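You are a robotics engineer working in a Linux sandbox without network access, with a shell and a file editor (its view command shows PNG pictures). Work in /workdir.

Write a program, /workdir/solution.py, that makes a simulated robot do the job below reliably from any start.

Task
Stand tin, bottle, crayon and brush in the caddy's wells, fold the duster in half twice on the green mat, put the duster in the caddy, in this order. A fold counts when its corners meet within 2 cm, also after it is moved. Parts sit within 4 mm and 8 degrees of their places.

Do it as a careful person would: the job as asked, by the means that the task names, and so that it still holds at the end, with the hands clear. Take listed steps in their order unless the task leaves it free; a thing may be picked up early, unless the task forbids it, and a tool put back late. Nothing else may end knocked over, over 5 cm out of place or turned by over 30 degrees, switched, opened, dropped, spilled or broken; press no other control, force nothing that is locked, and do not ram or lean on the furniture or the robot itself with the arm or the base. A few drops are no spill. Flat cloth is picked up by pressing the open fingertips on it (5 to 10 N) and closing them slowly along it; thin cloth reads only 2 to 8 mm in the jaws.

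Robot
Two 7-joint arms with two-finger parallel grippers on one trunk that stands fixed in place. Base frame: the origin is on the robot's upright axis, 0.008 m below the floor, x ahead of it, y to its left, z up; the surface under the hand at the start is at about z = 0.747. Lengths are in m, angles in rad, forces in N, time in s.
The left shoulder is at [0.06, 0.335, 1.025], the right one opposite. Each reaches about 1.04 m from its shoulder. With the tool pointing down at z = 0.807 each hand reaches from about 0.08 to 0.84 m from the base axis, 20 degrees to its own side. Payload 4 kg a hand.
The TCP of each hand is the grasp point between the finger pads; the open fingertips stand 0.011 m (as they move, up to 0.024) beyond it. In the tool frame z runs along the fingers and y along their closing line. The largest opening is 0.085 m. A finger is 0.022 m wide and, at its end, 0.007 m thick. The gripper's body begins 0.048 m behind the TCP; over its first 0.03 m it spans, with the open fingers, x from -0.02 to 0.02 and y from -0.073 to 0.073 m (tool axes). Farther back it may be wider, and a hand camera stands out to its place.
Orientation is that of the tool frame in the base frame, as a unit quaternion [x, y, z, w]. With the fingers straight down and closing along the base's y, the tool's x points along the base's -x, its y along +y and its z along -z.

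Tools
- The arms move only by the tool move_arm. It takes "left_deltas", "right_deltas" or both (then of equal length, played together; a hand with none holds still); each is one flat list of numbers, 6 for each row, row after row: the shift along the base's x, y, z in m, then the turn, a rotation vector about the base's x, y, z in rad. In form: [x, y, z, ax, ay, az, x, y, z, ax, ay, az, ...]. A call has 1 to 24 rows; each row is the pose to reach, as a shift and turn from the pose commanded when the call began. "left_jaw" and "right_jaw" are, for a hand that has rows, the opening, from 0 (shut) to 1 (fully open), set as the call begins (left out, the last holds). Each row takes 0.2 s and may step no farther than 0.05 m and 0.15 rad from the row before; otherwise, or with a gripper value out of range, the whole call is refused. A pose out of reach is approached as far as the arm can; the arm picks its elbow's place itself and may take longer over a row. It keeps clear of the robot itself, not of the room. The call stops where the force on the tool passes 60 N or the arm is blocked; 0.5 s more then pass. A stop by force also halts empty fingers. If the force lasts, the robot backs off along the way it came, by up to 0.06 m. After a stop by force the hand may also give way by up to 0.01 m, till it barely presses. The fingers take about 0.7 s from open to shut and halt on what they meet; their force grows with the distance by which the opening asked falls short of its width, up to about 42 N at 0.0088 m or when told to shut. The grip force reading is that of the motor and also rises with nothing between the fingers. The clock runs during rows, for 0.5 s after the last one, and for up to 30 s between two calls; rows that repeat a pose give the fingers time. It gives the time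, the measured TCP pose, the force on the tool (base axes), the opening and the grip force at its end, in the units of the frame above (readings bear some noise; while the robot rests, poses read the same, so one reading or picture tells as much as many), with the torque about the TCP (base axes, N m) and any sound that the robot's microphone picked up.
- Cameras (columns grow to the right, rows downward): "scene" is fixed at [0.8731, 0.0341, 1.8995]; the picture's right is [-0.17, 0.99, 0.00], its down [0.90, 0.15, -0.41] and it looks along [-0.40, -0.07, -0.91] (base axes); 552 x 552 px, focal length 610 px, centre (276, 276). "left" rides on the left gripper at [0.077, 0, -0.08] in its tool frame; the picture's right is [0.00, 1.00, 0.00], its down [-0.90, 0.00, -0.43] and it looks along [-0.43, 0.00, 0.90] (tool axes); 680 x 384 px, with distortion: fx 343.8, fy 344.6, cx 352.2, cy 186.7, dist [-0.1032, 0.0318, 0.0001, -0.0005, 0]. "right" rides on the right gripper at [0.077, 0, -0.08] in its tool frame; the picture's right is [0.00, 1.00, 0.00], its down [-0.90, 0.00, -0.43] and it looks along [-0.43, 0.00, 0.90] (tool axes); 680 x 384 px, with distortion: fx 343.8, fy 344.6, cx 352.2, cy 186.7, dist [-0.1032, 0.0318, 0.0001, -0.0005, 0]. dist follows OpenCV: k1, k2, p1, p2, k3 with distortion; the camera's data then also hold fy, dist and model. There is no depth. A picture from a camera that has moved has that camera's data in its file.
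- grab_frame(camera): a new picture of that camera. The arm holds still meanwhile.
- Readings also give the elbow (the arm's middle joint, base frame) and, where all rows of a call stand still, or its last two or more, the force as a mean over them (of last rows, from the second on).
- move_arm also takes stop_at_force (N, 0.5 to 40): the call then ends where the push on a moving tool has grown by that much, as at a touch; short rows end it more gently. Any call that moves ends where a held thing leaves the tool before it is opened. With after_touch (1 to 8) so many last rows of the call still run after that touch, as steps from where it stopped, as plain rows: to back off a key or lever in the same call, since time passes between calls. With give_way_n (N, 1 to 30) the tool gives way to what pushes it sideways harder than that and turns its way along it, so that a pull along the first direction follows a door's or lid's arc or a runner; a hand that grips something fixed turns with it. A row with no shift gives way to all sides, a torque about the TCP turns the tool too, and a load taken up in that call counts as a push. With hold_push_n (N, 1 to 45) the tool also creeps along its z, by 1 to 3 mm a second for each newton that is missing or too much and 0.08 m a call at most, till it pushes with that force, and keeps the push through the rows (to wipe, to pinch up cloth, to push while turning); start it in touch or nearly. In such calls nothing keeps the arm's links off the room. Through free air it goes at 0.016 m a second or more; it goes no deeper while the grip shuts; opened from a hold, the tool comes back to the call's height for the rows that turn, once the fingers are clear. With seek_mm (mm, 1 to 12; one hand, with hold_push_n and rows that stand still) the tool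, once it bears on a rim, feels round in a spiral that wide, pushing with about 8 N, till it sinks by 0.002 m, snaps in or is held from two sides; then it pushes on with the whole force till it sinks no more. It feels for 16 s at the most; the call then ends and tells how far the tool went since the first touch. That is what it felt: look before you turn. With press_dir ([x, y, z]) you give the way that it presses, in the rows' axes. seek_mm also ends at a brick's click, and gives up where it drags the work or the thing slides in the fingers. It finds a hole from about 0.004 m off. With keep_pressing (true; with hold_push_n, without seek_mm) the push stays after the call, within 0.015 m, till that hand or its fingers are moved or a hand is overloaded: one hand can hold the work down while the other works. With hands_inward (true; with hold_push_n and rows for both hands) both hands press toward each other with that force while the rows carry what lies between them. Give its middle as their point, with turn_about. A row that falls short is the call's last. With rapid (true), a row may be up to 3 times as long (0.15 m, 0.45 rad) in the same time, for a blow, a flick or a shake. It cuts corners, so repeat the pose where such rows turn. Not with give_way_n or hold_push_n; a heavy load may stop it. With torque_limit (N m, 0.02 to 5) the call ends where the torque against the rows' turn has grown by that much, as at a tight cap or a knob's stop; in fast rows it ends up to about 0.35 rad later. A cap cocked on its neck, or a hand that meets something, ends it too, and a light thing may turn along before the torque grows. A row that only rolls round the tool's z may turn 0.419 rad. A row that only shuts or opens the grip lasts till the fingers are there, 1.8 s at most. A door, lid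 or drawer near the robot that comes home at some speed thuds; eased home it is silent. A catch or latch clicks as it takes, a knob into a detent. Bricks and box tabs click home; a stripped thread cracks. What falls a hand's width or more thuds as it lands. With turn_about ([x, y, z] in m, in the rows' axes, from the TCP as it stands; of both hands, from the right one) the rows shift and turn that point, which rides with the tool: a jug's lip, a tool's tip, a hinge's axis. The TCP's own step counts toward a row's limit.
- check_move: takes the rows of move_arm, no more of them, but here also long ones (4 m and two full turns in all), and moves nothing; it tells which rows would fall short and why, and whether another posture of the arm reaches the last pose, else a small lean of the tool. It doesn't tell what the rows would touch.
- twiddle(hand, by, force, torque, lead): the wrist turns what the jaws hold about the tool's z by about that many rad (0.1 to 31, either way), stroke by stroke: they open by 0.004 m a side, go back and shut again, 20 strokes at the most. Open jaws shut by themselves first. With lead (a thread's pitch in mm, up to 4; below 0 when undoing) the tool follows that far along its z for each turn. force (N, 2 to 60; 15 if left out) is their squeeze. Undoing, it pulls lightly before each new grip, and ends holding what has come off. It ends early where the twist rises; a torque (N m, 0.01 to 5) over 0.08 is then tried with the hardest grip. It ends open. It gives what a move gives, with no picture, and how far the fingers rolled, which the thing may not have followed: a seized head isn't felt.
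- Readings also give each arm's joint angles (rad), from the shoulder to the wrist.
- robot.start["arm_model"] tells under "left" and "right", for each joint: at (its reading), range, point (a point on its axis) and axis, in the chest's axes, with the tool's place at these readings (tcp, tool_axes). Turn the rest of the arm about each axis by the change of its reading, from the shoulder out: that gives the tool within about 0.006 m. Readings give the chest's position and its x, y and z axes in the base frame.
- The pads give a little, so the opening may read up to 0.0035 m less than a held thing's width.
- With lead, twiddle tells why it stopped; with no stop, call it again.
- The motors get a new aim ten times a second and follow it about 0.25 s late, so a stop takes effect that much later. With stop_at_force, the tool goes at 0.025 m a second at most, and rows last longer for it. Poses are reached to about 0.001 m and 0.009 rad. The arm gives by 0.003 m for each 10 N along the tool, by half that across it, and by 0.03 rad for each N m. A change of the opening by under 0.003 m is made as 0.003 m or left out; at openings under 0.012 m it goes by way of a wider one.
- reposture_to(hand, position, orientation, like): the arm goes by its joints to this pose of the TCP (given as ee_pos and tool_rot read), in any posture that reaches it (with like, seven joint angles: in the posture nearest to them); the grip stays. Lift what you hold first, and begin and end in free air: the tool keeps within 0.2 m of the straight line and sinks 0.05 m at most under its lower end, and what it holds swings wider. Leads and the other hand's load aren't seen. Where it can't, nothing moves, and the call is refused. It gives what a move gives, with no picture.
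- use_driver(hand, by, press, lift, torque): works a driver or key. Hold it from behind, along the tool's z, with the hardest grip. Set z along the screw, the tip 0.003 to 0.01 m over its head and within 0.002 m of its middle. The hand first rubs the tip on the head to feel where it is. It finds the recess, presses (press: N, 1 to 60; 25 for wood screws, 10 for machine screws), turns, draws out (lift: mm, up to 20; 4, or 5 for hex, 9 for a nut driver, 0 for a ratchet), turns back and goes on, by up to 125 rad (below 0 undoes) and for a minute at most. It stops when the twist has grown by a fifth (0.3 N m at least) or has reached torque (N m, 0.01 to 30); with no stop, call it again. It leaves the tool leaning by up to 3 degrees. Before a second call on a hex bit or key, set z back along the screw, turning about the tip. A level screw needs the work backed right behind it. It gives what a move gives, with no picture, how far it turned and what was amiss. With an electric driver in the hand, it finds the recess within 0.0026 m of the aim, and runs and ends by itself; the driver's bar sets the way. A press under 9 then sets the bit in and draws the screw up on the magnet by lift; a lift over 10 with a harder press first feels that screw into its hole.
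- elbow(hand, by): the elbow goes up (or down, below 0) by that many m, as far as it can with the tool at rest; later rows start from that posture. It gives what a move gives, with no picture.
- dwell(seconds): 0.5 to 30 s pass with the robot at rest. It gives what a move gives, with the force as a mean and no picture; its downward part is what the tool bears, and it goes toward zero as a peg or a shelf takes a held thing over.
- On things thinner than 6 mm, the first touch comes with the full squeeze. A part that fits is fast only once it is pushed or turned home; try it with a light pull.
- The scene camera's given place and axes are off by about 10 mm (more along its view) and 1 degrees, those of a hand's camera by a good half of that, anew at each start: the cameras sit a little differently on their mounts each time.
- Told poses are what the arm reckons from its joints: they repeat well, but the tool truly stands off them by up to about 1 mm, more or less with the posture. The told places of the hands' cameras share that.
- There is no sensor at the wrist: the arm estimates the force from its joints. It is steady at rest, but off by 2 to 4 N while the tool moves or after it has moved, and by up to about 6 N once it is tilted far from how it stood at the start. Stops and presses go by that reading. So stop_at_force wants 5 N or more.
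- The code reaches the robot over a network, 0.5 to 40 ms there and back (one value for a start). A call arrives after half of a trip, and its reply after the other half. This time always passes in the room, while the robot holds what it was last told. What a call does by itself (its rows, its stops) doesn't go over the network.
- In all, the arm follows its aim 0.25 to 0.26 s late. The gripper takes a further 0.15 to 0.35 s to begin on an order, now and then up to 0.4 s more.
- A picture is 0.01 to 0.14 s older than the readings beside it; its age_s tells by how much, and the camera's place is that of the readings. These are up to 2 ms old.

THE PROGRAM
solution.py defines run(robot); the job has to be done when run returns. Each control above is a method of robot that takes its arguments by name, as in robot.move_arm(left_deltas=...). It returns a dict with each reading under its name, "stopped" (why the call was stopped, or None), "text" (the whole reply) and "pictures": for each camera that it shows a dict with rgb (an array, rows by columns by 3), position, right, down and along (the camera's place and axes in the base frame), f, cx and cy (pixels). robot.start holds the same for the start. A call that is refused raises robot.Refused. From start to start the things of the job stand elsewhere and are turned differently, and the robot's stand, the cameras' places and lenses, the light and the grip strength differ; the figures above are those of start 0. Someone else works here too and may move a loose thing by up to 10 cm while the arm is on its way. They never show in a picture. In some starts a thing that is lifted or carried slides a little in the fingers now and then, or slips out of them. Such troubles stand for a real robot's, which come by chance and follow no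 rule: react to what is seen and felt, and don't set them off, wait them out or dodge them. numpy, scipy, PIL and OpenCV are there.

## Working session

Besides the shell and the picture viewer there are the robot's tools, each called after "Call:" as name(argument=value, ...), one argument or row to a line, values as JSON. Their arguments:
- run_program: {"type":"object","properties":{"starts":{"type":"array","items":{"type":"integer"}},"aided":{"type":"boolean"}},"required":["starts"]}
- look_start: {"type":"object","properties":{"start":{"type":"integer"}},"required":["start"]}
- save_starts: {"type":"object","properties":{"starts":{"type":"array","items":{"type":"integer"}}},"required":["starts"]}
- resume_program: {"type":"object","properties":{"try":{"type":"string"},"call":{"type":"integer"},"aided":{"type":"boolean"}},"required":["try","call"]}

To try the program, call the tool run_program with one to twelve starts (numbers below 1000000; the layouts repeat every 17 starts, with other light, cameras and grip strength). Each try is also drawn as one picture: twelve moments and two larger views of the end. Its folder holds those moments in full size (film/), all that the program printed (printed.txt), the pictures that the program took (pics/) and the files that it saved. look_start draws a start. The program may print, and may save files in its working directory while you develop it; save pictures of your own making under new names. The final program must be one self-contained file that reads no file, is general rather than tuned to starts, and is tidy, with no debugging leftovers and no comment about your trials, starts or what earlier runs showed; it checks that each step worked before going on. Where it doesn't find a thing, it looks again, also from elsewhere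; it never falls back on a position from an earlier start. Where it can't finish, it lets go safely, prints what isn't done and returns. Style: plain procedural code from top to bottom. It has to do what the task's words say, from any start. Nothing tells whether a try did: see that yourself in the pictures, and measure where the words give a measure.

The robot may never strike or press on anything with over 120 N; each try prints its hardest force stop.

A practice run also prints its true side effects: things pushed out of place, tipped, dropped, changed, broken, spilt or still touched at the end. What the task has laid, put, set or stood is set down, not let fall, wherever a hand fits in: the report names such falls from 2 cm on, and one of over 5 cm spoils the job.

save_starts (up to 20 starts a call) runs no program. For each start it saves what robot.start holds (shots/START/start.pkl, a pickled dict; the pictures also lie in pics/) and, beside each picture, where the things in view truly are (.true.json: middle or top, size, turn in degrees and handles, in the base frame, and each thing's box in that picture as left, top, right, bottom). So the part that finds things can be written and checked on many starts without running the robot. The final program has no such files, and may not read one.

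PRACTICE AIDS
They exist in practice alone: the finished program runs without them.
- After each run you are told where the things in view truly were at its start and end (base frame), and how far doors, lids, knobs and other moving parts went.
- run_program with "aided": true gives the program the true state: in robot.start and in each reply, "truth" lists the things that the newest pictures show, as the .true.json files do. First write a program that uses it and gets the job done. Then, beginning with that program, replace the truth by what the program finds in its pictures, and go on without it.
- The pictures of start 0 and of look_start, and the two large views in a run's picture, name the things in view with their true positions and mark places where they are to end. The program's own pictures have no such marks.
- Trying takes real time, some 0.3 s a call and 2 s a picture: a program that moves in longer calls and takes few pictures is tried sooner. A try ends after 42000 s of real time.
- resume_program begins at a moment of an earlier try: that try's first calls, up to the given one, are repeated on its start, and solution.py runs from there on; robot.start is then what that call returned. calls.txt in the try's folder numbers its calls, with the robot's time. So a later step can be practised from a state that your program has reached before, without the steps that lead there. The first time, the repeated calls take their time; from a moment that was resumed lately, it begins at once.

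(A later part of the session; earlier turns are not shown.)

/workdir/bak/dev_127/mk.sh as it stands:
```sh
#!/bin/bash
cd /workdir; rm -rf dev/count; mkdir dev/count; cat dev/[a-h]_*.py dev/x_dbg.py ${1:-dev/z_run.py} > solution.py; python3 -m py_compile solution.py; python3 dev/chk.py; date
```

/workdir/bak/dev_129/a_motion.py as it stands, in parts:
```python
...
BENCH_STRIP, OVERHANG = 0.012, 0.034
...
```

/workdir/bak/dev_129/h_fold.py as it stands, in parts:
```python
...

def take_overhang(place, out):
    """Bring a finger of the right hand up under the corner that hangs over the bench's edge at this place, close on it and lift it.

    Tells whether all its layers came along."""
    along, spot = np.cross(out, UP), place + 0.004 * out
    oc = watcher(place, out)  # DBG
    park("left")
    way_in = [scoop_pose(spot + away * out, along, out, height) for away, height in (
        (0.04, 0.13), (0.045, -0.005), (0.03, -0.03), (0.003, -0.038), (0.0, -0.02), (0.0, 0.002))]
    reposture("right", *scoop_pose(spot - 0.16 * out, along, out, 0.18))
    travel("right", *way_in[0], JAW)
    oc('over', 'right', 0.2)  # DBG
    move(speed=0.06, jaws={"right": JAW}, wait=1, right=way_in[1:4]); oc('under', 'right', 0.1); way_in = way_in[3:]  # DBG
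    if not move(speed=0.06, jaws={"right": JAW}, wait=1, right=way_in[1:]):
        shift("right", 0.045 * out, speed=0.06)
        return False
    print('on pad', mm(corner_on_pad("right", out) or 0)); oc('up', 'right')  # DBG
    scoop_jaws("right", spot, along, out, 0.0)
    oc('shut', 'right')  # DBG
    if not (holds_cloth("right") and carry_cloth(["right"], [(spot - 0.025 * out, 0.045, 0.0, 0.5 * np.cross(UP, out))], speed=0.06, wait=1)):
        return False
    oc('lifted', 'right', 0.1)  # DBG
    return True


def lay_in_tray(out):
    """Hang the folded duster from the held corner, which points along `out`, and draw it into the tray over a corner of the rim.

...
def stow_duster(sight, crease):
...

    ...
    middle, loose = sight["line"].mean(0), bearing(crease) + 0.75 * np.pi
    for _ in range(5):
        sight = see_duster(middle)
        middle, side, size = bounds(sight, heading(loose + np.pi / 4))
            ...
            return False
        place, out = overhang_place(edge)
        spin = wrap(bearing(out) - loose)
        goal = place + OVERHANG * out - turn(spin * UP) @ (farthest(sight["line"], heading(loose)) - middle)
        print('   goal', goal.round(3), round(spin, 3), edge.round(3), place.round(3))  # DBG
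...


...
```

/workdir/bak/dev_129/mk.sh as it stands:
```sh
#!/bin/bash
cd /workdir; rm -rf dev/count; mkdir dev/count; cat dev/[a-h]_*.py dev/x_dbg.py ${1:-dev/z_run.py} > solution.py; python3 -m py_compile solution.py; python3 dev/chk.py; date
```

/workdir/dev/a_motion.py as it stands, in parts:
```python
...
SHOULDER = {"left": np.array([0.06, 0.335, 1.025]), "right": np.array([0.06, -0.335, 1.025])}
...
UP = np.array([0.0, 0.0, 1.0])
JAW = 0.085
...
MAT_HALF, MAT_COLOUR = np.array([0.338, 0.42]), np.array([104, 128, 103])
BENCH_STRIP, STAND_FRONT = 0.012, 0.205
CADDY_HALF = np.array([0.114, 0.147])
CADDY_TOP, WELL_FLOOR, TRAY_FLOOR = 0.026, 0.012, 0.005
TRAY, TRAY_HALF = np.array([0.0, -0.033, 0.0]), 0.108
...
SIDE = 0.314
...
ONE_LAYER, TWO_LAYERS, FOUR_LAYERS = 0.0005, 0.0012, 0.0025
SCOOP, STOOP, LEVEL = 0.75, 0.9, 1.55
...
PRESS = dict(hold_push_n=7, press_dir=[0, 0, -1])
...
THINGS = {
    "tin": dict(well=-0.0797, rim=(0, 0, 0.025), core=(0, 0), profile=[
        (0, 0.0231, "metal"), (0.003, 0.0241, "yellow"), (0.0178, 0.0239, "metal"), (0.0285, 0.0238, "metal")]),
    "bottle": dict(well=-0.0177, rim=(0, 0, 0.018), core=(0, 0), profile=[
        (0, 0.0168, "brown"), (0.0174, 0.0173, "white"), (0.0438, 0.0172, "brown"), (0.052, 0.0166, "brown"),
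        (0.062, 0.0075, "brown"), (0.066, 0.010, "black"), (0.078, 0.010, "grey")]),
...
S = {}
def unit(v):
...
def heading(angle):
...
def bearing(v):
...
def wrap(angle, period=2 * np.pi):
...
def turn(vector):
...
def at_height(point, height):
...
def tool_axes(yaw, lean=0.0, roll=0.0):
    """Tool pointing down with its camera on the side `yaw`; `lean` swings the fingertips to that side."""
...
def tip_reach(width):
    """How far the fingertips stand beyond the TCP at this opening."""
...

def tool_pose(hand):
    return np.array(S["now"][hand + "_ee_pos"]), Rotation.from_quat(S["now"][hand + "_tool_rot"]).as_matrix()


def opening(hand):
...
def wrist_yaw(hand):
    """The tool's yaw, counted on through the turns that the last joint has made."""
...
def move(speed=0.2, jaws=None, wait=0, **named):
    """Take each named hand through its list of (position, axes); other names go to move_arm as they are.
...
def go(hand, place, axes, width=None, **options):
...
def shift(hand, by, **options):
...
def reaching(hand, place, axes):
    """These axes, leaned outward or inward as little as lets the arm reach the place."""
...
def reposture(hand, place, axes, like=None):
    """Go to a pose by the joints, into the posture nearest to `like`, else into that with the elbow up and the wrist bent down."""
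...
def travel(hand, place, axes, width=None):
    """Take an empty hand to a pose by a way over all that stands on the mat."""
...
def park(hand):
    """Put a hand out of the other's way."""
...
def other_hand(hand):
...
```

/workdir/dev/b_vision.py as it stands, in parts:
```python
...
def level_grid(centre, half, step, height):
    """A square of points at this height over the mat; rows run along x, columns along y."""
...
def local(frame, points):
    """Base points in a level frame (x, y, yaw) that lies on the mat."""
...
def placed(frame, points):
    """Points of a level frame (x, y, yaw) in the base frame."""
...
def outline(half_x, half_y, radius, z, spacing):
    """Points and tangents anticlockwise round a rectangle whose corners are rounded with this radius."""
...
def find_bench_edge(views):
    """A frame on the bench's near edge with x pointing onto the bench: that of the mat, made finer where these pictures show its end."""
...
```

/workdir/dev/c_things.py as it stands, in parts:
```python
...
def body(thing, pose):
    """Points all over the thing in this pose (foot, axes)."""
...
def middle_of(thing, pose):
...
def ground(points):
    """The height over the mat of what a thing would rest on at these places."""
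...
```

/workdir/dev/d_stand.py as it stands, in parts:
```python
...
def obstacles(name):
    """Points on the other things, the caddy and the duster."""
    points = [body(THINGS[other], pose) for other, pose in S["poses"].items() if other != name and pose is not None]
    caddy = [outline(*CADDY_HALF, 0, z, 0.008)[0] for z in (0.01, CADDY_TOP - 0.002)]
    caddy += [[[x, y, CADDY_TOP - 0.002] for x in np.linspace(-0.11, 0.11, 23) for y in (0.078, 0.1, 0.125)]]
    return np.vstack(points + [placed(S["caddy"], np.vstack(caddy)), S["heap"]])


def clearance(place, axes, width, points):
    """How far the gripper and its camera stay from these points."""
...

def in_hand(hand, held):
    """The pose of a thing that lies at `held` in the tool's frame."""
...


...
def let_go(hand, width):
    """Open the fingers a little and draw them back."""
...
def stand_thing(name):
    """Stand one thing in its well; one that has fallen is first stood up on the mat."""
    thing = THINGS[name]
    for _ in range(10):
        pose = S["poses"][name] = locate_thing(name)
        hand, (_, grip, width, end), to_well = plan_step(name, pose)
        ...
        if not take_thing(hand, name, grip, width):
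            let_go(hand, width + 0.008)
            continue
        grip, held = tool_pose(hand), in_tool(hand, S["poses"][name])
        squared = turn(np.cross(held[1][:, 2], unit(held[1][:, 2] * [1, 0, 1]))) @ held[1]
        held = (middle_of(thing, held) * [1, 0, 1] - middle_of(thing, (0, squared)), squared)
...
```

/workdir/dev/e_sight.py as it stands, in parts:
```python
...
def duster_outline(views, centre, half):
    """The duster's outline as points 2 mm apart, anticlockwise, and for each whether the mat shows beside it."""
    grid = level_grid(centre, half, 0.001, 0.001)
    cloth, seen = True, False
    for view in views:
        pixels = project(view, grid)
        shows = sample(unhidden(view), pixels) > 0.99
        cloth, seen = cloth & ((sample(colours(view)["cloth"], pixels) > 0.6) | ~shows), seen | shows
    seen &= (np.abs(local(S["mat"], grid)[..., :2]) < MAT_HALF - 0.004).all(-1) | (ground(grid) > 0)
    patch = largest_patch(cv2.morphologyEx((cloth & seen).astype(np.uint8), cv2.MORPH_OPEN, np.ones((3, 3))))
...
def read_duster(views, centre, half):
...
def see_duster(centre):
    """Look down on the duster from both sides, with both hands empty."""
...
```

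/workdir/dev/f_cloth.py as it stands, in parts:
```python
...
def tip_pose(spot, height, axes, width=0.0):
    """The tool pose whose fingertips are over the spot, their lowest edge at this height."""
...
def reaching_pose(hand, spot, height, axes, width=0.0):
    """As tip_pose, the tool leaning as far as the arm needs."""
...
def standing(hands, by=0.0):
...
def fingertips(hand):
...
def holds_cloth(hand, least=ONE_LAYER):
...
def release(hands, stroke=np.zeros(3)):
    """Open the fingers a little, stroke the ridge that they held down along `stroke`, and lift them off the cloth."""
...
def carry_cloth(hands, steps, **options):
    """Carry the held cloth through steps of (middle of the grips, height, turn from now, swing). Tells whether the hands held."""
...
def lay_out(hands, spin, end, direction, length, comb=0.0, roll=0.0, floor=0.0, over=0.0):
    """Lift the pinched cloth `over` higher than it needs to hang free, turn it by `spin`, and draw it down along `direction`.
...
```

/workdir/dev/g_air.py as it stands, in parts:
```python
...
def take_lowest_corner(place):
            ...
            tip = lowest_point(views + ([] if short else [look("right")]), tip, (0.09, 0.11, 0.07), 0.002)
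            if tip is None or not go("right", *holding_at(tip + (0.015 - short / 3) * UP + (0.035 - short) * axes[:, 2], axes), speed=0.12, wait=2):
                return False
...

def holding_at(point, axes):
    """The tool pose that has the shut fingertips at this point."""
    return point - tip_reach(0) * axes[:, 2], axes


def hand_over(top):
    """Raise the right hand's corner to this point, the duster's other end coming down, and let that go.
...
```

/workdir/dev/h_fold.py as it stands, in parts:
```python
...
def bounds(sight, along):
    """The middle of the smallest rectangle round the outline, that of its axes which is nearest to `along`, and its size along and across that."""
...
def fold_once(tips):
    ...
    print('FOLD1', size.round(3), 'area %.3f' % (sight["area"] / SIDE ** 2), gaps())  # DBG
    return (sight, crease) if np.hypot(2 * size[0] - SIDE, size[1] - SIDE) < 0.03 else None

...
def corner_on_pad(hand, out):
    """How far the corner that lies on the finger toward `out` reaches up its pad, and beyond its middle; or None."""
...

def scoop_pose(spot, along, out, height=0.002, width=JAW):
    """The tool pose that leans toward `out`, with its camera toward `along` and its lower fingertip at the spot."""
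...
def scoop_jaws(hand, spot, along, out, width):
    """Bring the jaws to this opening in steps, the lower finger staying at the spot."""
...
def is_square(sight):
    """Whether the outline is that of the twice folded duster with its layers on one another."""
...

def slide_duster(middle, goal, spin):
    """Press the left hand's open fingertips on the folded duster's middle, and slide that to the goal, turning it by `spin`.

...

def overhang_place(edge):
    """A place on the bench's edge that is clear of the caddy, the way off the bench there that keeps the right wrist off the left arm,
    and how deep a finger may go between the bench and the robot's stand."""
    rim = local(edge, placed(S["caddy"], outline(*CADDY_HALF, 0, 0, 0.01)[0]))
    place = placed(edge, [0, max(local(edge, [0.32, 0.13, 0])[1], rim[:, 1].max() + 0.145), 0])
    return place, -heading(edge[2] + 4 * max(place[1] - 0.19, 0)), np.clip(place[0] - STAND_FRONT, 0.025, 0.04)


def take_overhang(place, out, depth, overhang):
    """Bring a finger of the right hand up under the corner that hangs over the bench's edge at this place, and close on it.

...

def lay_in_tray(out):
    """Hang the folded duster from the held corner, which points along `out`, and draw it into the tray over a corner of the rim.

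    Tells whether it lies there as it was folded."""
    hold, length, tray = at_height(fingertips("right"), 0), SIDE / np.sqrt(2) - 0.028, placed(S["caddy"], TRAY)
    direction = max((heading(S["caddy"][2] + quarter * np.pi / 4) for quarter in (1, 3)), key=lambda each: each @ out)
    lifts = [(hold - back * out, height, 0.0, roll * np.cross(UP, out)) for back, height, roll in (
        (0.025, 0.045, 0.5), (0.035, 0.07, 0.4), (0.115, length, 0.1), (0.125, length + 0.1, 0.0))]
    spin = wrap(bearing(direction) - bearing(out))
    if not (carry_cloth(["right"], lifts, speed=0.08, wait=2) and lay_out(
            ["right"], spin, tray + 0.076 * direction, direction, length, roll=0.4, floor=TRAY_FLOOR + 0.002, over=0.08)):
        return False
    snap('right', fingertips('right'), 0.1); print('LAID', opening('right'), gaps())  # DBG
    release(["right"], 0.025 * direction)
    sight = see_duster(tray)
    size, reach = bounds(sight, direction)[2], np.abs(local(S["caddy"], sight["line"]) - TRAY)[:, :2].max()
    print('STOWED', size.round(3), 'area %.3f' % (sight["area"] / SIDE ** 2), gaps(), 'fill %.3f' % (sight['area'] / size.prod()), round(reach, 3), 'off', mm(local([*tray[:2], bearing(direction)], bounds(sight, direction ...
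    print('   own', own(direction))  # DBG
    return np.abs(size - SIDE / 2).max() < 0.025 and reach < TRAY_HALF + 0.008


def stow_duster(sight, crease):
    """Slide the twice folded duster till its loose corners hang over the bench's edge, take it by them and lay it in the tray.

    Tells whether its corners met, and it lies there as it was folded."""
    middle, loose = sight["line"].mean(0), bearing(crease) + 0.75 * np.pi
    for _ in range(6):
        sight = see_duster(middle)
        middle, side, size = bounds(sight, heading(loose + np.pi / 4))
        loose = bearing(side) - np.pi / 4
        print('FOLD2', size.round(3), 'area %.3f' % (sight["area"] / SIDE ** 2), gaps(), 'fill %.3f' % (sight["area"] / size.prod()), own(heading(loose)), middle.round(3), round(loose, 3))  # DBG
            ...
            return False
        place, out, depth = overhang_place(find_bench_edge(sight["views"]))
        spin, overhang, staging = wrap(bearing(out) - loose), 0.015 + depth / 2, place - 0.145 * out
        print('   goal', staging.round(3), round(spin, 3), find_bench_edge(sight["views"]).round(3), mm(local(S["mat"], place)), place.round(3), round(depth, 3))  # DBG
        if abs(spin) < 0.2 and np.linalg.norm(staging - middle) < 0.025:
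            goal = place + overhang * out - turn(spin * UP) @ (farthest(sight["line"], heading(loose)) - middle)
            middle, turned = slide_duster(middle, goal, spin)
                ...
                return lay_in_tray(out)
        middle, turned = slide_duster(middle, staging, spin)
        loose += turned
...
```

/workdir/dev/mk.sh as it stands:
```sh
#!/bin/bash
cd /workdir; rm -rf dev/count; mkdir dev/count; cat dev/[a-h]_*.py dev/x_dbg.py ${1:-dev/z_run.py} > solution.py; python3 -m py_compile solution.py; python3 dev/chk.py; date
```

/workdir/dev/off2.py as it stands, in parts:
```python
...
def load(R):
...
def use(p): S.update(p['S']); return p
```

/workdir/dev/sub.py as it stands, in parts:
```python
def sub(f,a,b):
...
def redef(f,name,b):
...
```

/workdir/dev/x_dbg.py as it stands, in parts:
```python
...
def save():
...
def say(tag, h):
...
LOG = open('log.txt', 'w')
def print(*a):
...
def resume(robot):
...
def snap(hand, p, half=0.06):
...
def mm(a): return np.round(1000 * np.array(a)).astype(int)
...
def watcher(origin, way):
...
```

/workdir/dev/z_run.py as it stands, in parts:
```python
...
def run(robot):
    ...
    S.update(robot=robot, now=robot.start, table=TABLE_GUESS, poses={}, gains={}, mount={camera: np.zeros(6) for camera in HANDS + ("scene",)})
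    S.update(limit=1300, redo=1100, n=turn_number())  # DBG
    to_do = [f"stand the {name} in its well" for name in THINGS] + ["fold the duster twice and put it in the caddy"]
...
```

View /workdir/dev/t.png

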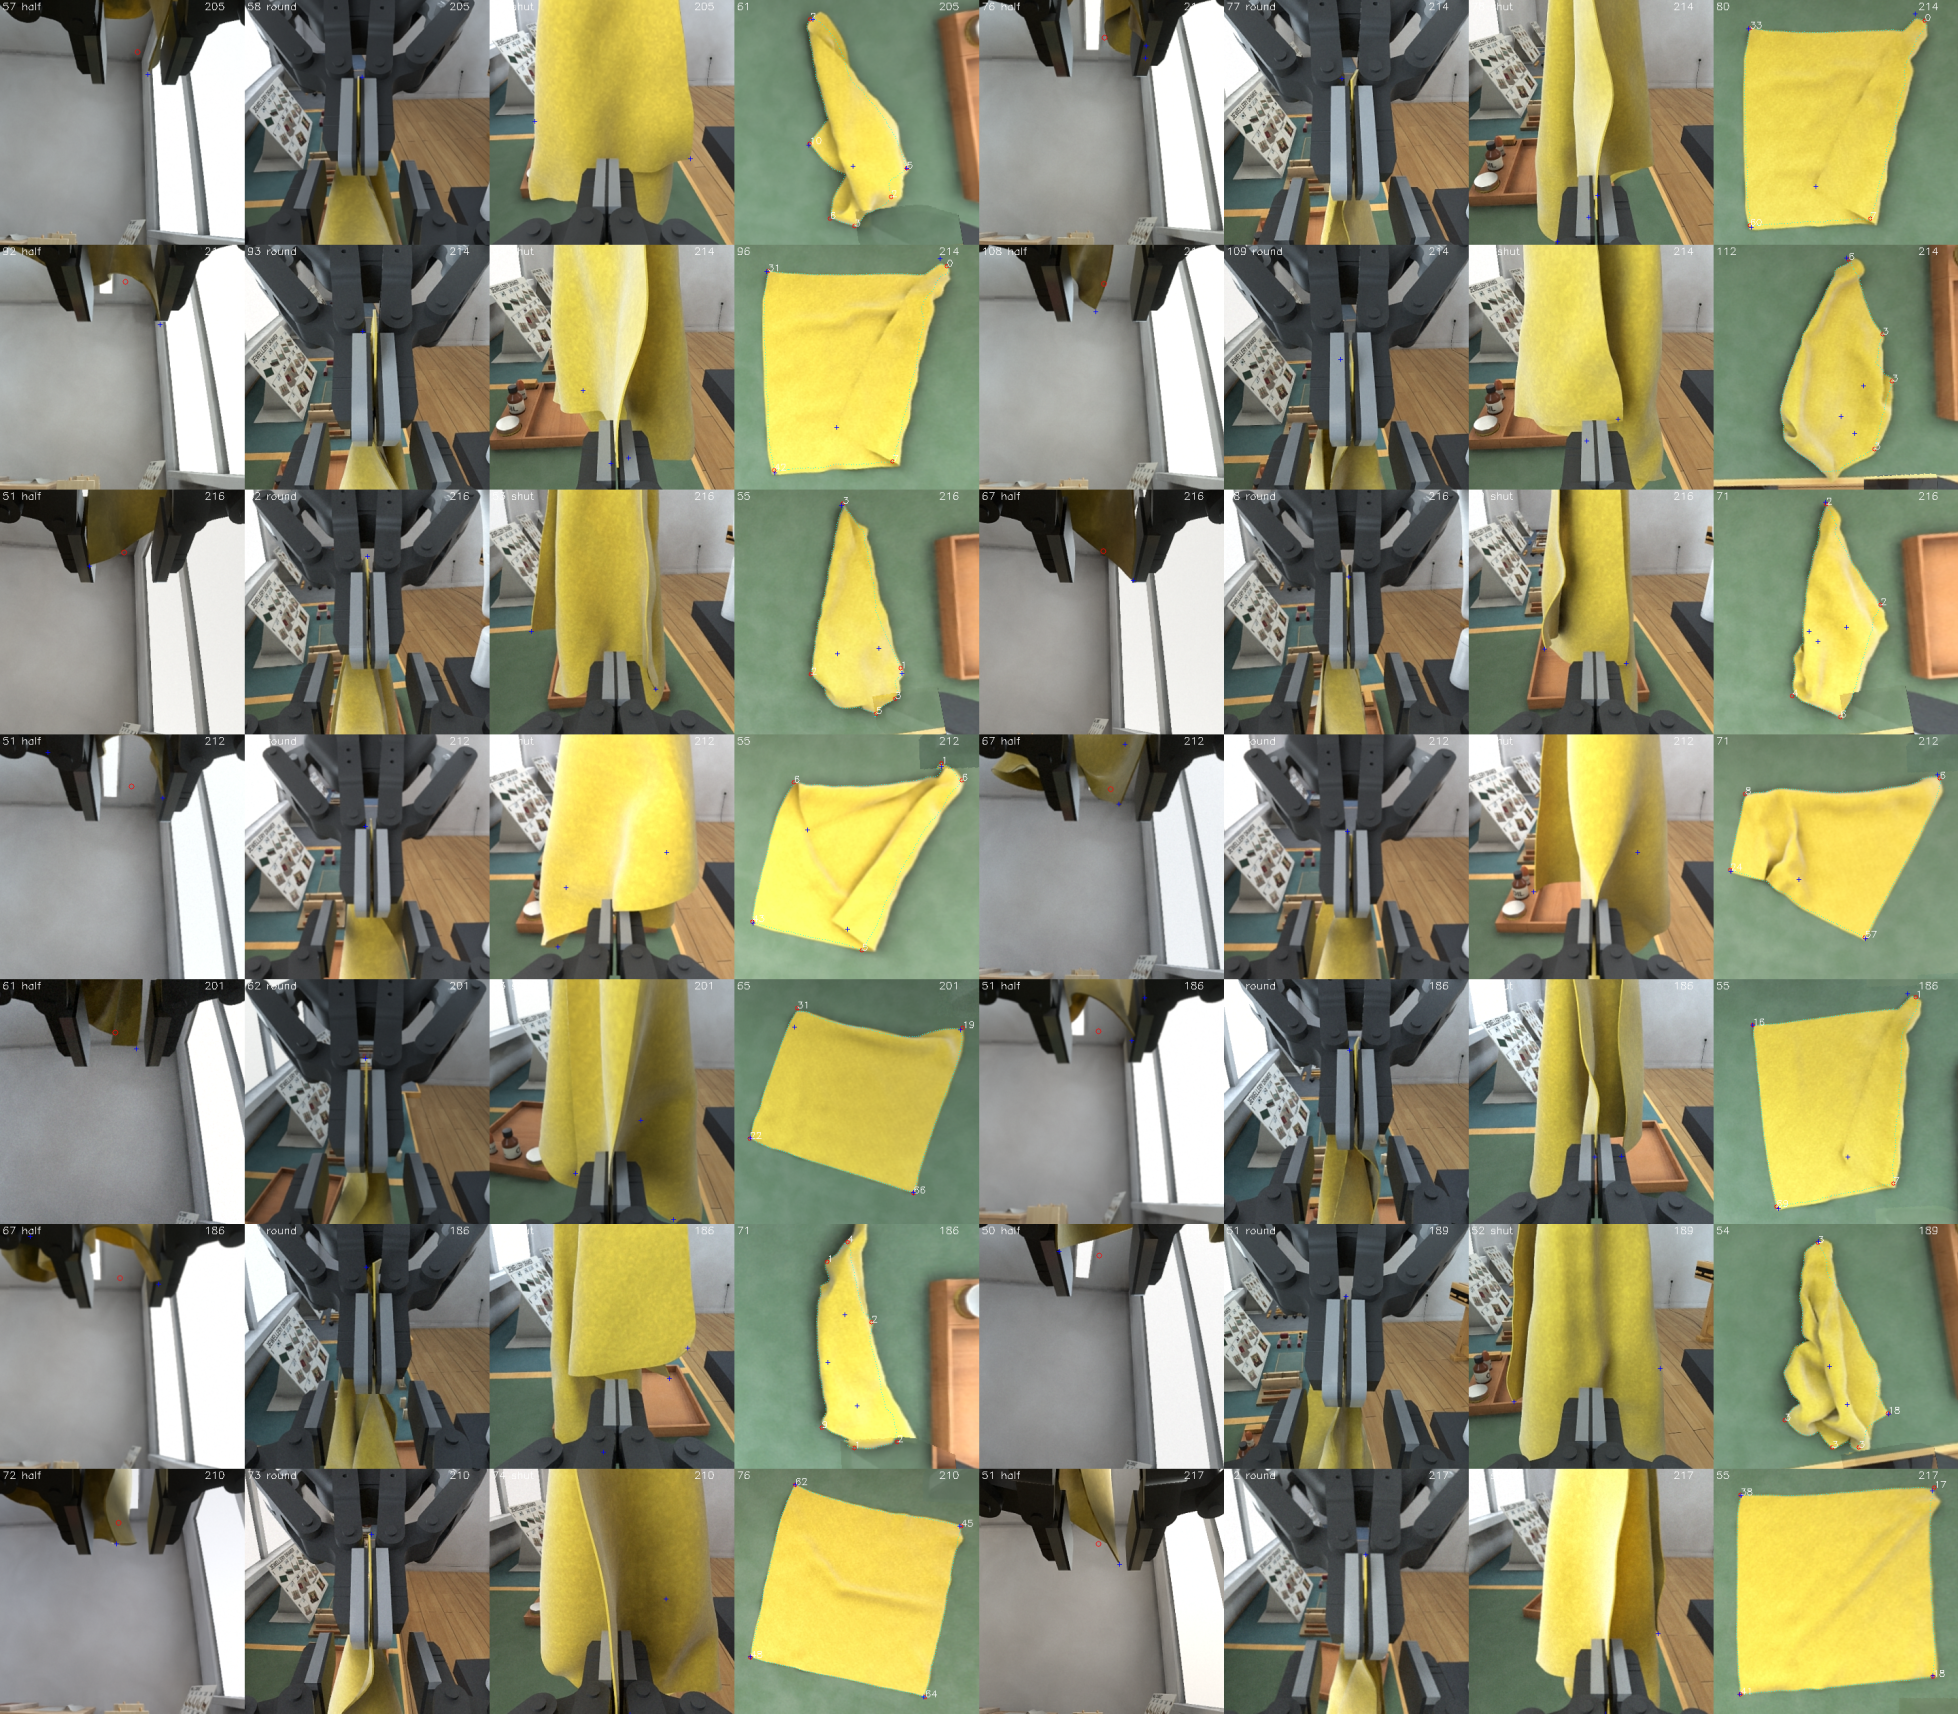

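```bash
cd /workdir && cat dev/rp.py dev/y20.py; ls dev/rp; cat > /tmp/p.py <<'EOF'
import sys; sys.path.insert(0,'/workdir/dev')
from sub import *
sub('d_stand.py','''def in_hand(hand, held):''','''def nudge_thing(hand, name):
    """Press the shut fingertips on a low thing that lies too close to something, and draw it a little way off that."""
    points = body(THINGS[name], S["poses"][name])
    top = np.r_[middle_of(THINGS[name], S["poses"][name])[:2], points[:, 2].max()]
    gaps, out = (top - obstacles(name)) * [1, 1, 0], bearing(top - SHOULDER[hand])
    away = unit(np.exp(-np.linalg.norm(gaps, axis=1) / 0.015) @ unit(gaps))
    axes = reaching(hand, top + 0.06 * UP, tool_axes(out + wrap(bearing(away) - out, np.pi)))
    if np.ptp(points[:, 2]) < 0.055 and travel(hand, *holding_at(top + 0.04 * UP, axes), 0.0):
        for start in (top, top + 0.011 * away):
            go(hand, *holding_at(start + 0.012 * UP, axes), speed=0.05, wait=1)
            if not shift(hand, -0.02 * UP, speed=0.012, stop_at_force=6):
                shift(hand, 0.017 * away, speed=0.015, wait=2, **dict(PRESS, hold_push_n=5))
            say('   nudged %s' % away.round(2), hand)  # DBG
            shift(hand, 0.012 * UP, speed=0.03)


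def in_hand(hand, held):''')
sub('d_stand.py','''            let_go(hand, width + 0.008)
''','''            let_go(hand, width + 0.008)
            if clearance(*grip[:2], width + 0.02, obstacles(name)) < 0.006:
                nudge_thing(hand, name)
'''.replace('grip[:2]','grip'))
sub('d_stand.py','''    for _ in range(10):
        pose = S["poses"]''','''    for _ in range(20):
        pose = S["poses"]''')
sub('d_stand.py','''    caddy = [outline(*CADDY_HALF, 0, z, 0.008)[0] for z in (0.01, CADDY_TOP - 0.002)]
''','''    caddy = [outline(*(CADDY_HALF - inset), 0, z, 0.008)[0] for inset, z in ((0, 0.01), (0, CADDY_TOP - 0.002), (0.006, CADDY_TOP - 0.002))]
''')
# holding_at moves to the motion part
redef('g_air.py','holding_at','')
sub('a_motion.py','def tool_pose(hand):','''def holding_at(point, axes):
    """The tool pose that has the shut fingertips at this point."""
    return point - tip_reach(0) * axes[:, 2], axes


def tool_pose(hand):''')
sub('a_motion.py','BENCH_STRIP, STAND_FRONT = 0.012, 0.205','BENCH_STRIP, OVERHANG = 0.012, 0.029')
sub('h_fold.py','size[1] - SIDE) < 0.03 else None','size[1] - SIDE) < 0.025 else None')
redef('h_fold.py','scoop_pose','''
def scoop_pose(spot, along, out, height=0.002, width=JAW, lean=SCOOP):
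    """The tool pose that leans toward `out`, with its camera toward `along` and its lower fingertip at the spot."""
    axes = turn(lean * np.cross(UP, out)) @ tool_axes(bearing(along))
    return tip_pose(spot - width / 2 * np.cos(lean) * out, height, axes, width)
''')
redef('h_fold.py','overhang_place','''
def overhang_place(edge):
    """A place on the bench's edge that is clear of the caddy, and the way off the bench there that keeps the right wrist off the left arm."""
    rim = local(edge, placed(S["caddy"], outline(*CADDY_HALF, 0, 0, 0.01)[0]))
    place = placed(edge, [0, max(local(edge, [0.32, 0.13, 0])[1], rim[:, 1].max() + 0.145), 0])
    return place, -heading(edge[2] + 4 * max(place[1] - 0.19, 0))
''')
redef('h_fold.py','take_overhang','''
def take_overhang(place, out):
    """Bring a finger of the right hand up under the corner that hangs over the bench's edge at this place, and close on it.

    Close to the robot's stand the hand leans less. Tells whether all four layers are held; if not, they are let go."""
    along, spot, lean = np.cross(out, UP), place + 0.004 * out, np.interp(place[0], [0.235, 0.29], [0.5, SCOOP])
    depth = min(JAW * np.sin(lean) - 0.009, 0.046)
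    under = max(OVERHANG + 0.012 - (depth - 0.006) * np.tan(lean), 0.01)
    oc = watcher(place, out)  # DBG
    way = [scoop_pose(place + away * out, along, out, height, lean=lean) for away, height in (
        (OVERHANG + 0.014, 0.13), (OVERHANG + 0.014, -0.008), (under, -depth), (0.7 * under, -0.012))]
    park("left")
    reposture("right", *scoop_pose(spot - 0.16 * out, along, out, 0.18))
    if travel("right", *way[0], JAW) and go("right", *way[1], JAW, speed=0.08, wait=1):
        oc('over', 'right')  # DBG
        go("right", *way[2], speed=0.025, wait=1, stop_at_force=10)
        oc('under %.2f %.3f %.3f' % (lean, depth, under), 'right')  # DBG
        if move(speed=0.025, wait=1, stop_at_force=10, right=[way[3], scoop_pose(spot, along, out)]):
            print('on pad', mm(corner_on_pad("right", out) or 0)); oc('up', 'right')  # DBG
            scoop_jaws("right", spot, along, out, 0.0)
            oc('shut', 'right')  # DBG
            if holds_cloth("right", FOUR_LAYERS):
                return True
            scoop_jaws("right", spot, along, out, 0.03)
        shift("right", OVERHANG * out, speed=0.04)
    return False
''')
redef('h_fold.py','slide_duster','''
def slide_duster(hand, middle, goal, spin):
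    """Press the open fingertips on the folded duster's middle, and slide that to the goal, turning it by `spin`.

    Gives where the middle got to and how far it was turned."""
    width, yaw = 0.07, bearing((middle + goal) / 2 - SHOULDER[hand]) - spin / 2

    def pose(part, height):
        return reaching_pose(hand, middle + part * (goal - middle), ground(goal) + height, tool_axes(yaw + part * spin), width)

    park(other_hand(hand))
    if not travel(hand, *pose(0, 0.11), width):
        return middle, 0.0
    go(hand, *pose(0, 0.03))
    go(hand, *pose(0, 0.006), speed=0.05)
    move(wait=4, **PRESS, **standing([hand]))
    move(speed=0.04, wait=1, **PRESS, **{hand: [pose(part, 0.003) for part in np.linspace(0, 1, 2 + int(abs(spin) / 0.08))[1:]]})
    shift(hand, 0.045 * UP, speed=0.08)
    return at_height(fingertips(hand), 0), wrap(wrist_yaw(hand) - yaw)
''')
sub('h_fold.py','slide_duster(middle, goal, spin)\n','slide_duster("left", middle, goal, spin)\n')
sub('h_fold.py','slide_duster(middle, staging, spin)','slide_duster("left", middle, staging, spin)')
sub('h_fold.py','place, out, depth = overhang_place','place, out = overhang_place')
sub('h_fold.py','spin, overhang, staging = wrap(bearing(out) - loose), 0.015 + depth / 2, place - 0.145 * out','spin, staging = wrap(bearing(out) - loose), place - 0.145 * out')
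sub('h_fold.py',"find_bench_edge(sight[\"views\"]).round(3), mm(local(S[\"mat\"], place)), place.round(3), round(depth, 3))","mm(local(S[\"mat\"], place)), place.round(3))")
sub('h_fold.py','goal = place + overhang * out','goal = place + OVERHANG * out')
sub('h_fold.py','''take_overhang(place, out, depth, overhang):
                return lay_in_tray(out)''','''take_overhang(place, out):
                return lay_in_tray(out) and square_in_tray()''')
sub('h_fold.py','''    for _ in range(6):
        sight = see_duster(middle)''','''    for _ in range(5):
        sight = see_duster(middle)''')
redef('h_fold.py','lay_in_tray','''
def lay_in_tray(out):
    """Hang the folded duster from the held corner, which points along `out`, and draw it into the tray over a corner of the rim.

    Tells whether the hand held it all the way."""
    hold, length, tray = at_height(fingertips("right"), 0), SIDE / np.sqrt(2) - OVERHANG, placed(S["caddy"], TRAY)
    direction = max((heading(S["caddy"][2] + quarter * np.pi / 4) for quarter in (1, 3)), key=lambda each: each @ out)
    lifts = [(hold - back * out, height, 0.0, roll * np.cross(UP, out)) for back, height, roll in (
        (0.025, 0.045, 0.5), (0.035, 0.07, 0.4), (0.115, length, 0.1), (0.125, length + 0.1, 0.0))]
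    spin = wrap(bearing(direction) - bearing(out))
    if not (carry_cloth(["right"], lifts, speed=0.08, wait=2) and lay_out(
            ["right"], spin, tray + 0.07 * direction, direction, length, roll=0.4, floor=TRAY_FLOOR + 0.002, over=0.08)):
        return False
    snap('right', fingertips('right'), 0.1); print('LAID', opening('right'), gaps())  # DBG
    release(["right"], 0.025 * direction)
    return True


def square_in_tray():
    """Slide the duster to the tray's middle if it lies askew. Tells whether it then lies inside the rim as it was folded."""
    tray = placed(S["caddy"], TRAY)
    for slides_left in (2, 1, 0):
        sight = see_duster(tray)
        middle, side, size = bounds(sight, heading(S["caddy"][2]))
        spin, reach = wrap(S["caddy"][2] - bearing(side)), np.abs(local(S["caddy"], sight["line"]) - TRAY)[:, :2].max()
        print('STOWED', size.round(3), 'area %.3f' % (sight["area"] / SIDE ** 2), gaps(), 'fill %.3f' % (sight['area'] / size.prod()), round(reach, 3), 'off', mm(middle - tray), 'turn %.0f' % np.degrees(spin))  # DBG
        if not slides_left or reach < TRAY_HALF - 0.012 or size.max() > 0.18 or np.linalg.norm(middle - tray) > 0.06:
            return is_square(sight) and reach < TRAY_HALF
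        slide_duster("right", middle, tray, spin)
''')
sub('e_sight.py','''    grid = level_grid(centre, half, 0.001, 0.001)
    cloth, seen''','''    grid = level_grid(centre, half, 0.001, 0.001)
    on_caddy = ground(grid) > 0
    grid[on_caddy, 2] += TRAY_FLOOR
    cloth, seen''')
sub('e_sight.py','.all(-1) | (ground(grid) > 0)','.all(-1) | on_caddy')
sub('z_run.py','limit=1300, redo=1100','limit=2300, redo=2000')
EOF
python3 /tmp/p.py; dev/mk.sh; cat > /tmp/o.py <<'EOF'
exec(open('/workdir/dev/off2.py').read())
for R,n in (('130_start201',109),('130_start205',103),('130_start207',95),('130_start208',81),('130_start210',102),('130_start217',81),('127_start184',88),('127_start191',90),('127_start192',102),('127_start198',119),('127_start194',192)):
    P=load(R); v=[use(P[n-2]),use(P[n-1])]
    s=read_duster(v,placed(S['caddy'],TRAY),0.36); m,sd,size=bounds(s,heading(0))
    print(R,size,s['area']/size.prod(),is_square(s),np.abs(local(S["caddy"], s["line"]) - TRAY)[:, :2].max())
EOF
python3 /tmp/o.py; grep -n "" runs/130_start209/calls.txt | sed -n 100,125p | cut -c1-100
```

```text
import sys,pickle
for a in sys.argv[1:]:
    R,n=a.split(':'); n=int(n)
    P=pickle.load(open('/workdir/runs/%s/pics.pkl'%R,'rb'))[n-1]
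    l=[l for l in open('/workdir/runs/%s/calls.txt'%R) if 'grab_frame' in l]
    N=len(pickle.load(open('/workdir/runs/%s/pics.pkl'%R,'rb')))
    pickle.dump(dict(S=P['S'],t=P['t'],p=P['hands']['left'][0]),open('/workdir/dev/rp/%s_%d.pkl'%(R,n),'wb'))
    print(R,n,P['t'],l[n-1+len(l)-N].strip()[:50])


def run(robot):
    resume(robot)
    try:
        centre = at_height(workplace([0.56, 0.19, 0], 0.04), 0)
        print(stow_duster(dict(line=np.array([centre])), -heading(bearing(centre + [0.2, 0, 0]))))
    except Exception:
        import traceback; traceback.print_exc(file=LOG)
    save()
031_start12_45.pkl
031_start13_57.pkl
031_start14_60.pkl
031_start14_65.pkl
031_start2_49.pkl
031_start4_49.pkl
034_start2_5.pkl
035_start4_5.pkl
054_start2_4.pkl
070_start2_17.pkl
105_start119_36.pkl
105_start131_36.pkl
110_start137_103.pkl
110_start139_53.pkl
110_start140_83.pkl
110_start145_62.pkl
113_start157_74.pkl
113_start159_100.pkl
125_start170_124.pkl
125_start179_74.pkl
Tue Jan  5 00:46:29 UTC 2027
130_start201 [0.1598 0.1573] 0.9677281226528258 True 0.08937393555602248
130_start205 [0.1571 0.1584] 0.960489178958621 True 0.09117233511294805
130_start207 [0.161  0.1592] 0.961431214826559 True 0.09079596971179271
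130_start208 [0.1583 0.1582] 0.9674808474848319 True 0.08515015903492006
130_start210 [0.1605 0.1562] 0.9427224094638612 True 0.11041365257486861
130_start217 [0.1575 0.1581] 0.9727617864152479 True 0.08739232203747127
127_start184 [0.1602 0.1593] 0.9342701040673732 False 0.10635505532945855
127_start191 [0.1653 0.1603] 0.9244109280620649 False 0.0861023161527564
127_start192 [0.1617 0.1605] 0.9041131552770677 False 0.0919984707235658
127_start198 [0.1564 0.1599] 0.9485218360727173 True 0.10149163498593647
127_start194 [0.1581 0.1574] 0.9512202386424697 True 0.09182167782481408
100:100 184.9 s move_arm
101:101 184.9 s grab_frame
102:102 187.9 s move_arm
103:103 187.9 s grab_frame
104:104 191.7 s move_arm
105:105 191.7 s grab_frame
106:106 195.8 s move_arm
107:107 195.8 s grab_frame
108:108 197.6 s move_arm
109:109 197.6 s grab_frame
110:110 201.9 s move_arm
111:111 201.9 s grab_frame
112:112 203.9 s move_arm
113:113 205.0 s move_arm
114:114 205.0 s grab_frame
115:115 207.7 s move_arm
116:116 209.0 s move_arm
117:117 210.3 s move_arm
118:118 211.0 s move_arm
119:119 212.5 s move_arm
120:120 212.5 s grab_frame
121:121 214.8 s move_arm
122:122 215.9 s move_arm
123:123 215.9 s grab_frame
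124:124 218.5 s move_arm
125:125 219.8 s move_arm
```

```bash
cd /workdir && rm dev/rp/0* dev/rp/10* dev/rp/11*; python3 dev/rp.py 130_start209:41 130_start203:47; cat > dev/y22.py <<'EOF'


def run(robot):
    resume(robot)
    try:
        stand_thing("bottle" if robot.start["time"] < 230 else "brush")
        print('DONE')
    except Exception:
        import traceback; traceback.print_exc(file=LOG)
    save()
EOF
dev/mk.sh dev/y22.py
```

```text
130_start209 41 201.9 111 201.9 s grab_frame
130_start203 47 274.0 149 274.0 s grab_frame
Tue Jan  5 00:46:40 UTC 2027
```

Call:
resume_program(
  try="130_start209",
  call=111,
  aided=true,
)

```text
start 209: the program ran to its end; ended at 347 s after 85 calls; force stops 0; side effects: none; picture: runs/131_start209/film.png
truly, at the start (base frame, m): caddy middle [0.691, -0.337, 0.756], turned -108.0 degrees; wax tin middle [0.711, -0.089, 0.757], turned 138.0 degrees; oil bottle middle [0.523, -0.134, 0.782], turned 33.0 degrees; filler crayon middle [0.466, -0.216, 0.776], turned 11.0 degrees; buffing brush middle [0.465, -0.054, 0.759], turned -159.0 degrees; duster middle [0.574, 0.148, 0.761], its own corners [[0.695, 0.167, 0.746], [0.602, 0.155, 0.743], [0.468, 0.046, 0.743], [0.599, 0.199, 0.743]], 25% lying open; green mat top [0.73, -0.123, 0.743], turned 88.0 degrees; caddy top [0.659, -0.327, 0.748], turned 72.0 degrees; short divider middle [0.645, -0.635, 0.758], turned -92.0 degrees; long divider middle [0.518, -0.685, 0.758], turned -92.0 degrees; short divider middle [0.643, -0.677, 0.758], turned -92.0 degrees
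truly, at the end (base frame, m): caddy middle [0.691, -0.337, 0.756], turned -108.0 degrees; wax tin middle [0.824, -0.298, 0.769], turned 121.0 degrees; oil bottle middle [0.805, -0.357, 0.794], turned -87.0 degrees; filler crayon middle [0.466, -0.216, 0.776], turned 11.0 degrees; buffing brush middle [0.465, -0.054, 0.759], turned -159.0 degrees; duster middle [0.574, 0.148, 0.761], its own corners [[0.695, 0.167, 0.746], [0.602, 0.155, 0.743], [0.468, 0.046, 0.743], [0.599, 0.199, 0.743]], 25% lying open; green mat top [0.73, -0.123, 0.743], turned 88.0 degrees; caddy top [0.659, -0.327, 0.748], turned 72.0 degrees; cherry insert middle [0.468, 0.521, 0.78], turned -92.0 degrees; cherry insert middle [0.518, 0.519, 0.78], turned -92.0 degrees; short divider middle [0.643, -0.677, 0.758], turned -92.0 degrees; cherry insert middle [0.568, 0.517, 0.78], turned -92.0 degrees; drawer side middle [0.642, -0.72, 0.771], turned -92.0 degrees; cherry insert middle [0.618, 0.515, 0.78], turned -92.0 degrees; scrap tray middle [0.535, 0.375, 0.754], turned -92.0 degrees; long divider middle [0.518, -0.685, 0.758], turned -92.0 degrees
```

```bash
cd /workdir; cut -c1-220 runs/131_start209/log.txt
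```

```text
  1    spot [0.01 0.   0.   0.   0.   0.   0.   0.   0.   0.   0.   0.   0.   0.   0.   0.   0.  ] [0.]
  4    spot [0.01 0.67 0.67 0.01 0.05] [ 0.649 -0.391  0.765]
  4 bottle 212.9 right False merit 4.84 lean 0.0 yaws -0.8 2.64
  5    take 0.28 [ 0.3  0.4 -0.7] [-0.7 -0.6  0.6]
  5    nudged [0.27 0.96 0.  ] 232.3 right [0.6816, -0.4029, 0.8042] F [0.0, -1.3, 5.0] w 0.0 gf 18.7 q [-0.5, 1.1, -0.9, 1.1, 0.8, 1.3, 1.0] 
  5    nudged [0.27 0.96 0.  ] 238.8 right [0.685, -0.3922, 0.8043] F [1.5, -3.4, 4.3] w 0.0 gf 18.8 q [-0.4, 1.1, -0.9, 1.1, 0.8, 1.3, 1.0] 
  6    spot [0.02 0.17 0.01 0.01 0.07 0.03 0.04 0.09 0.07 0.05 0.03 0.01 0.01 0.01 0.   0.   0.  ] [0.]
  9    spot [0.01 0.39 0.4  0.01 0.05] [ 0.648 -0.368  0.765]
  9 bottle 255.0 right False merit 7.13 lean 0.3 yaws -0.79 2.64
 10    take 0.53 [0.1 0.  0. ] [-0.4 -0.6 -0.4]
 11    take 0.34 [0.  0.2 0. ] [-0.5 -0.5 -0.4]
 12    in hand 0.78 8 [-0.1 -0.   1.4] [-0.1  1.2  0.5]
 13    spot [0.02 0.55 0.55 0.01 0.01] [ 0.674 -0.1    0.76 ]
 13 bottle 286.9 right False merit 7.36 lean 0.4 yaws 2.64 -1.05
 14    take 0.35 [-0.4  0.3  0. ] [ 0.2 -0.8  0.6]
 15    take 0.28 [-0.1  0.4  0. ] [ 0.1 -0.3  0.6]
 16    in hand 0.88 8 [-1.3 -0.2  0.9] [-0.  -0.2 -0. ]
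 17    spot [0.71] [ 0.641 -0.082  0.742]
 17 bottle 320.0 right True merit 7.68 lean 0.3 yaws 0.52 0.52
 18    take 0.77 [-0.6 -0.   0. ] [-0.8 -0.7 -0.6]
 19    take 0.69 [0.4 0.1 0. ] [-0.4 -0.7 -0.6]
 20    in hand 0.92 8 [-0.2  0.1  0.2] [0.1 0.  0. ]
 21    caddy 0.54 [-0.2 -0.5 -1.7]
 21    in hand 0.92 2 [-0.4  0.3  0.1] [0.  0.1 0. ]
 21    held err [-0.8 -0.5 -1.1] tilt 0.0 0
 21    lowered 0.0119
 22    seated? bottle 0.94 0.24 1.0 [ 0.3 -0.5 -0. ] [0.805, -0.357, 0.794] -87.0 0
 22 DONE
```

Call:
resume_program(
  try="130_start203",
  call=149,
  aided=true,
)

```text
start 203: the program ran to its end; ended at 409 s after 74 calls; force stops 0; side effects: none; picture: runs/132_start203/film.png
truly, at the start (base frame, m): caddy middle [0.448, -0.195, 0.758], turned -89.0 degrees; wax tin middle [0.307, -0.003, 0.76], turned 177.0 degrees; oil bottle middle [0.591, 0.029, 0.785], turned -64.0 degrees; filler crayon middle [0.288, 0.205, 0.778], turned -57.0 degrees; buffing brush middle [0.352, 0.071, 0.762], turned 112.0 degrees; duster middle [0.457, 0.343, 0.766], its own corners [[0.583, 0.358, 0.749], [0.483, 0.352, 0.746], [0.397, 0.232, 0.746], [0.466, 0.397, 0.773]], 24% lying open; green mat top [0.581, 0.129, 0.745], turned 94.0 degrees; caddy top [0.415, -0.196, 0.75], turned 91.0 degrees; short divider middle [0.549, -0.389, 0.761], turned -86.0 degrees; drawer pull middle [0.351, -0.432, 0.766], turned -86.0 degrees; short divider middle [0.551, -0.431, 0.761], turned -86.0 degrees; long divider middle [0.428, -0.452, 0.761], turned -86.0 degrees
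truly, at the end (base frame, m): caddy middle [0.454, -0.21, 0.758], turned -90.0 degrees; wax tin middle [0.568, -0.13, 0.772], turned 145.0 degrees; oil bottle middle [0.569, -0.192, 0.797], turned -35.0 degrees; filler crayon middle [0.568, -0.244, 0.79], turned -62.0 degrees; buffing brush middle [0.568, -0.301, 0.774], turned 180.0 degrees; duster middle [0.457, 0.343, 0.766], its own corners [[0.583, 0.358, 0.749], [0.483, 0.352, 0.746], [0.397, 0.232, 0.746], [0.466, 0.397, 0.773]], 24% lying open; green mat top [0.581, 0.129, 0.745], turned 94.0 degrees; caddy top [0.421, -0.21, 0.75], turned 90.0 degrees; short divider middle [0.549, -0.389, 0.761], turned -86.0 degrees; short divider middle [0.551, -0.431, 0.761], turned -86.0 degrees; drawer side middle [0.554, -0.474, 0.773], turned -86.0 degrees; long divider middle [0.428, -0.452, 0.761], turned -86.0 degrees; drawer side middle [0.557, -0.519, 0.773], turned -86.0 degrees; drawer pull middle [0.351, -0.432, 0.766], turned -86.0 degrees; drawer pull middle [0.355, -0.492, 0.766], turned -86.0 degrees
```

```bash
cd /workdir && dev/mk.sh && wc -l solution.py dev/[a-h]_*.py dev/z_run.py && cat dev/z_run.py && cat dev/mk.sh
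```

```text
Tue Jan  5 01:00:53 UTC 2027
  2190 solution.py
   278 dev/a_motion.py
   310 dev/b_vision.py
   197 dev/c_things.py
   430 dev/d_stand.py
   110 dev/e_sight.py
   150 dev/f_cloth.py
   165 dev/g_air.py
   111 dev/g_spread.py
   289 dev/h_fold.py
    35 dev/z_run.py
  4265 total


# ---------------------------------------------------------------- the job

def give_up():
    """Lower what the hands still hold till it bears, and let go of it."""
    for hand in HANDS:
        if ONE_LAYER < opening(hand) < 0.06:
            shift(hand, min(S["table"] + 0.01 - fingertips(hand)[2], 0) * UP, stop_at_force=6)
            let_go(hand, opening(hand))


def run(robot):
    S.clear()
    S.update(robot=robot, now=robot.start, table=TABLE_GUESS, poses={}, gains={}, mount={camera: np.zeros(6) for camera in HANDS + ("scene",)})
    S.update(limit=2300, redo=2000, n=turn_number())  # DBG
    to_do = [f"stand the {name} in its well" for name in THINGS] + ["fold the duster twice and put it in the caddy"]
    try:
        learn_bench()
        for name in THINGS:
            stand_thing(name)
            to_do.pop(0)
        put_duster_away()
        to_do.pop(0)
        to_do += [f"stand the {name} in its well" for name in THINGS if not stands_in_well(name)]
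    except (RuntimeError, robot.Refused) as trouble:
        print("Stopped:", trouble)
        give_up()
    except Exception:  # DBG
        import traceback; traceback.print_exc(file=LOG); traceback.print_exc()  # DBG
    for hand in HANDS:
        park(hand)
    for step in to_do:
        print("Not done:", step)
    save()  # DBG
#!/bin/bash
cd /workdir; rm -rf dev/count; mkdir dev/count; cat dev/[a-h]_*.py dev/x_dbg.py ${1:-dev/z_run.py} > solution.py; python3 -m py_compile solution.py; python3 dev/chk.py; date
```

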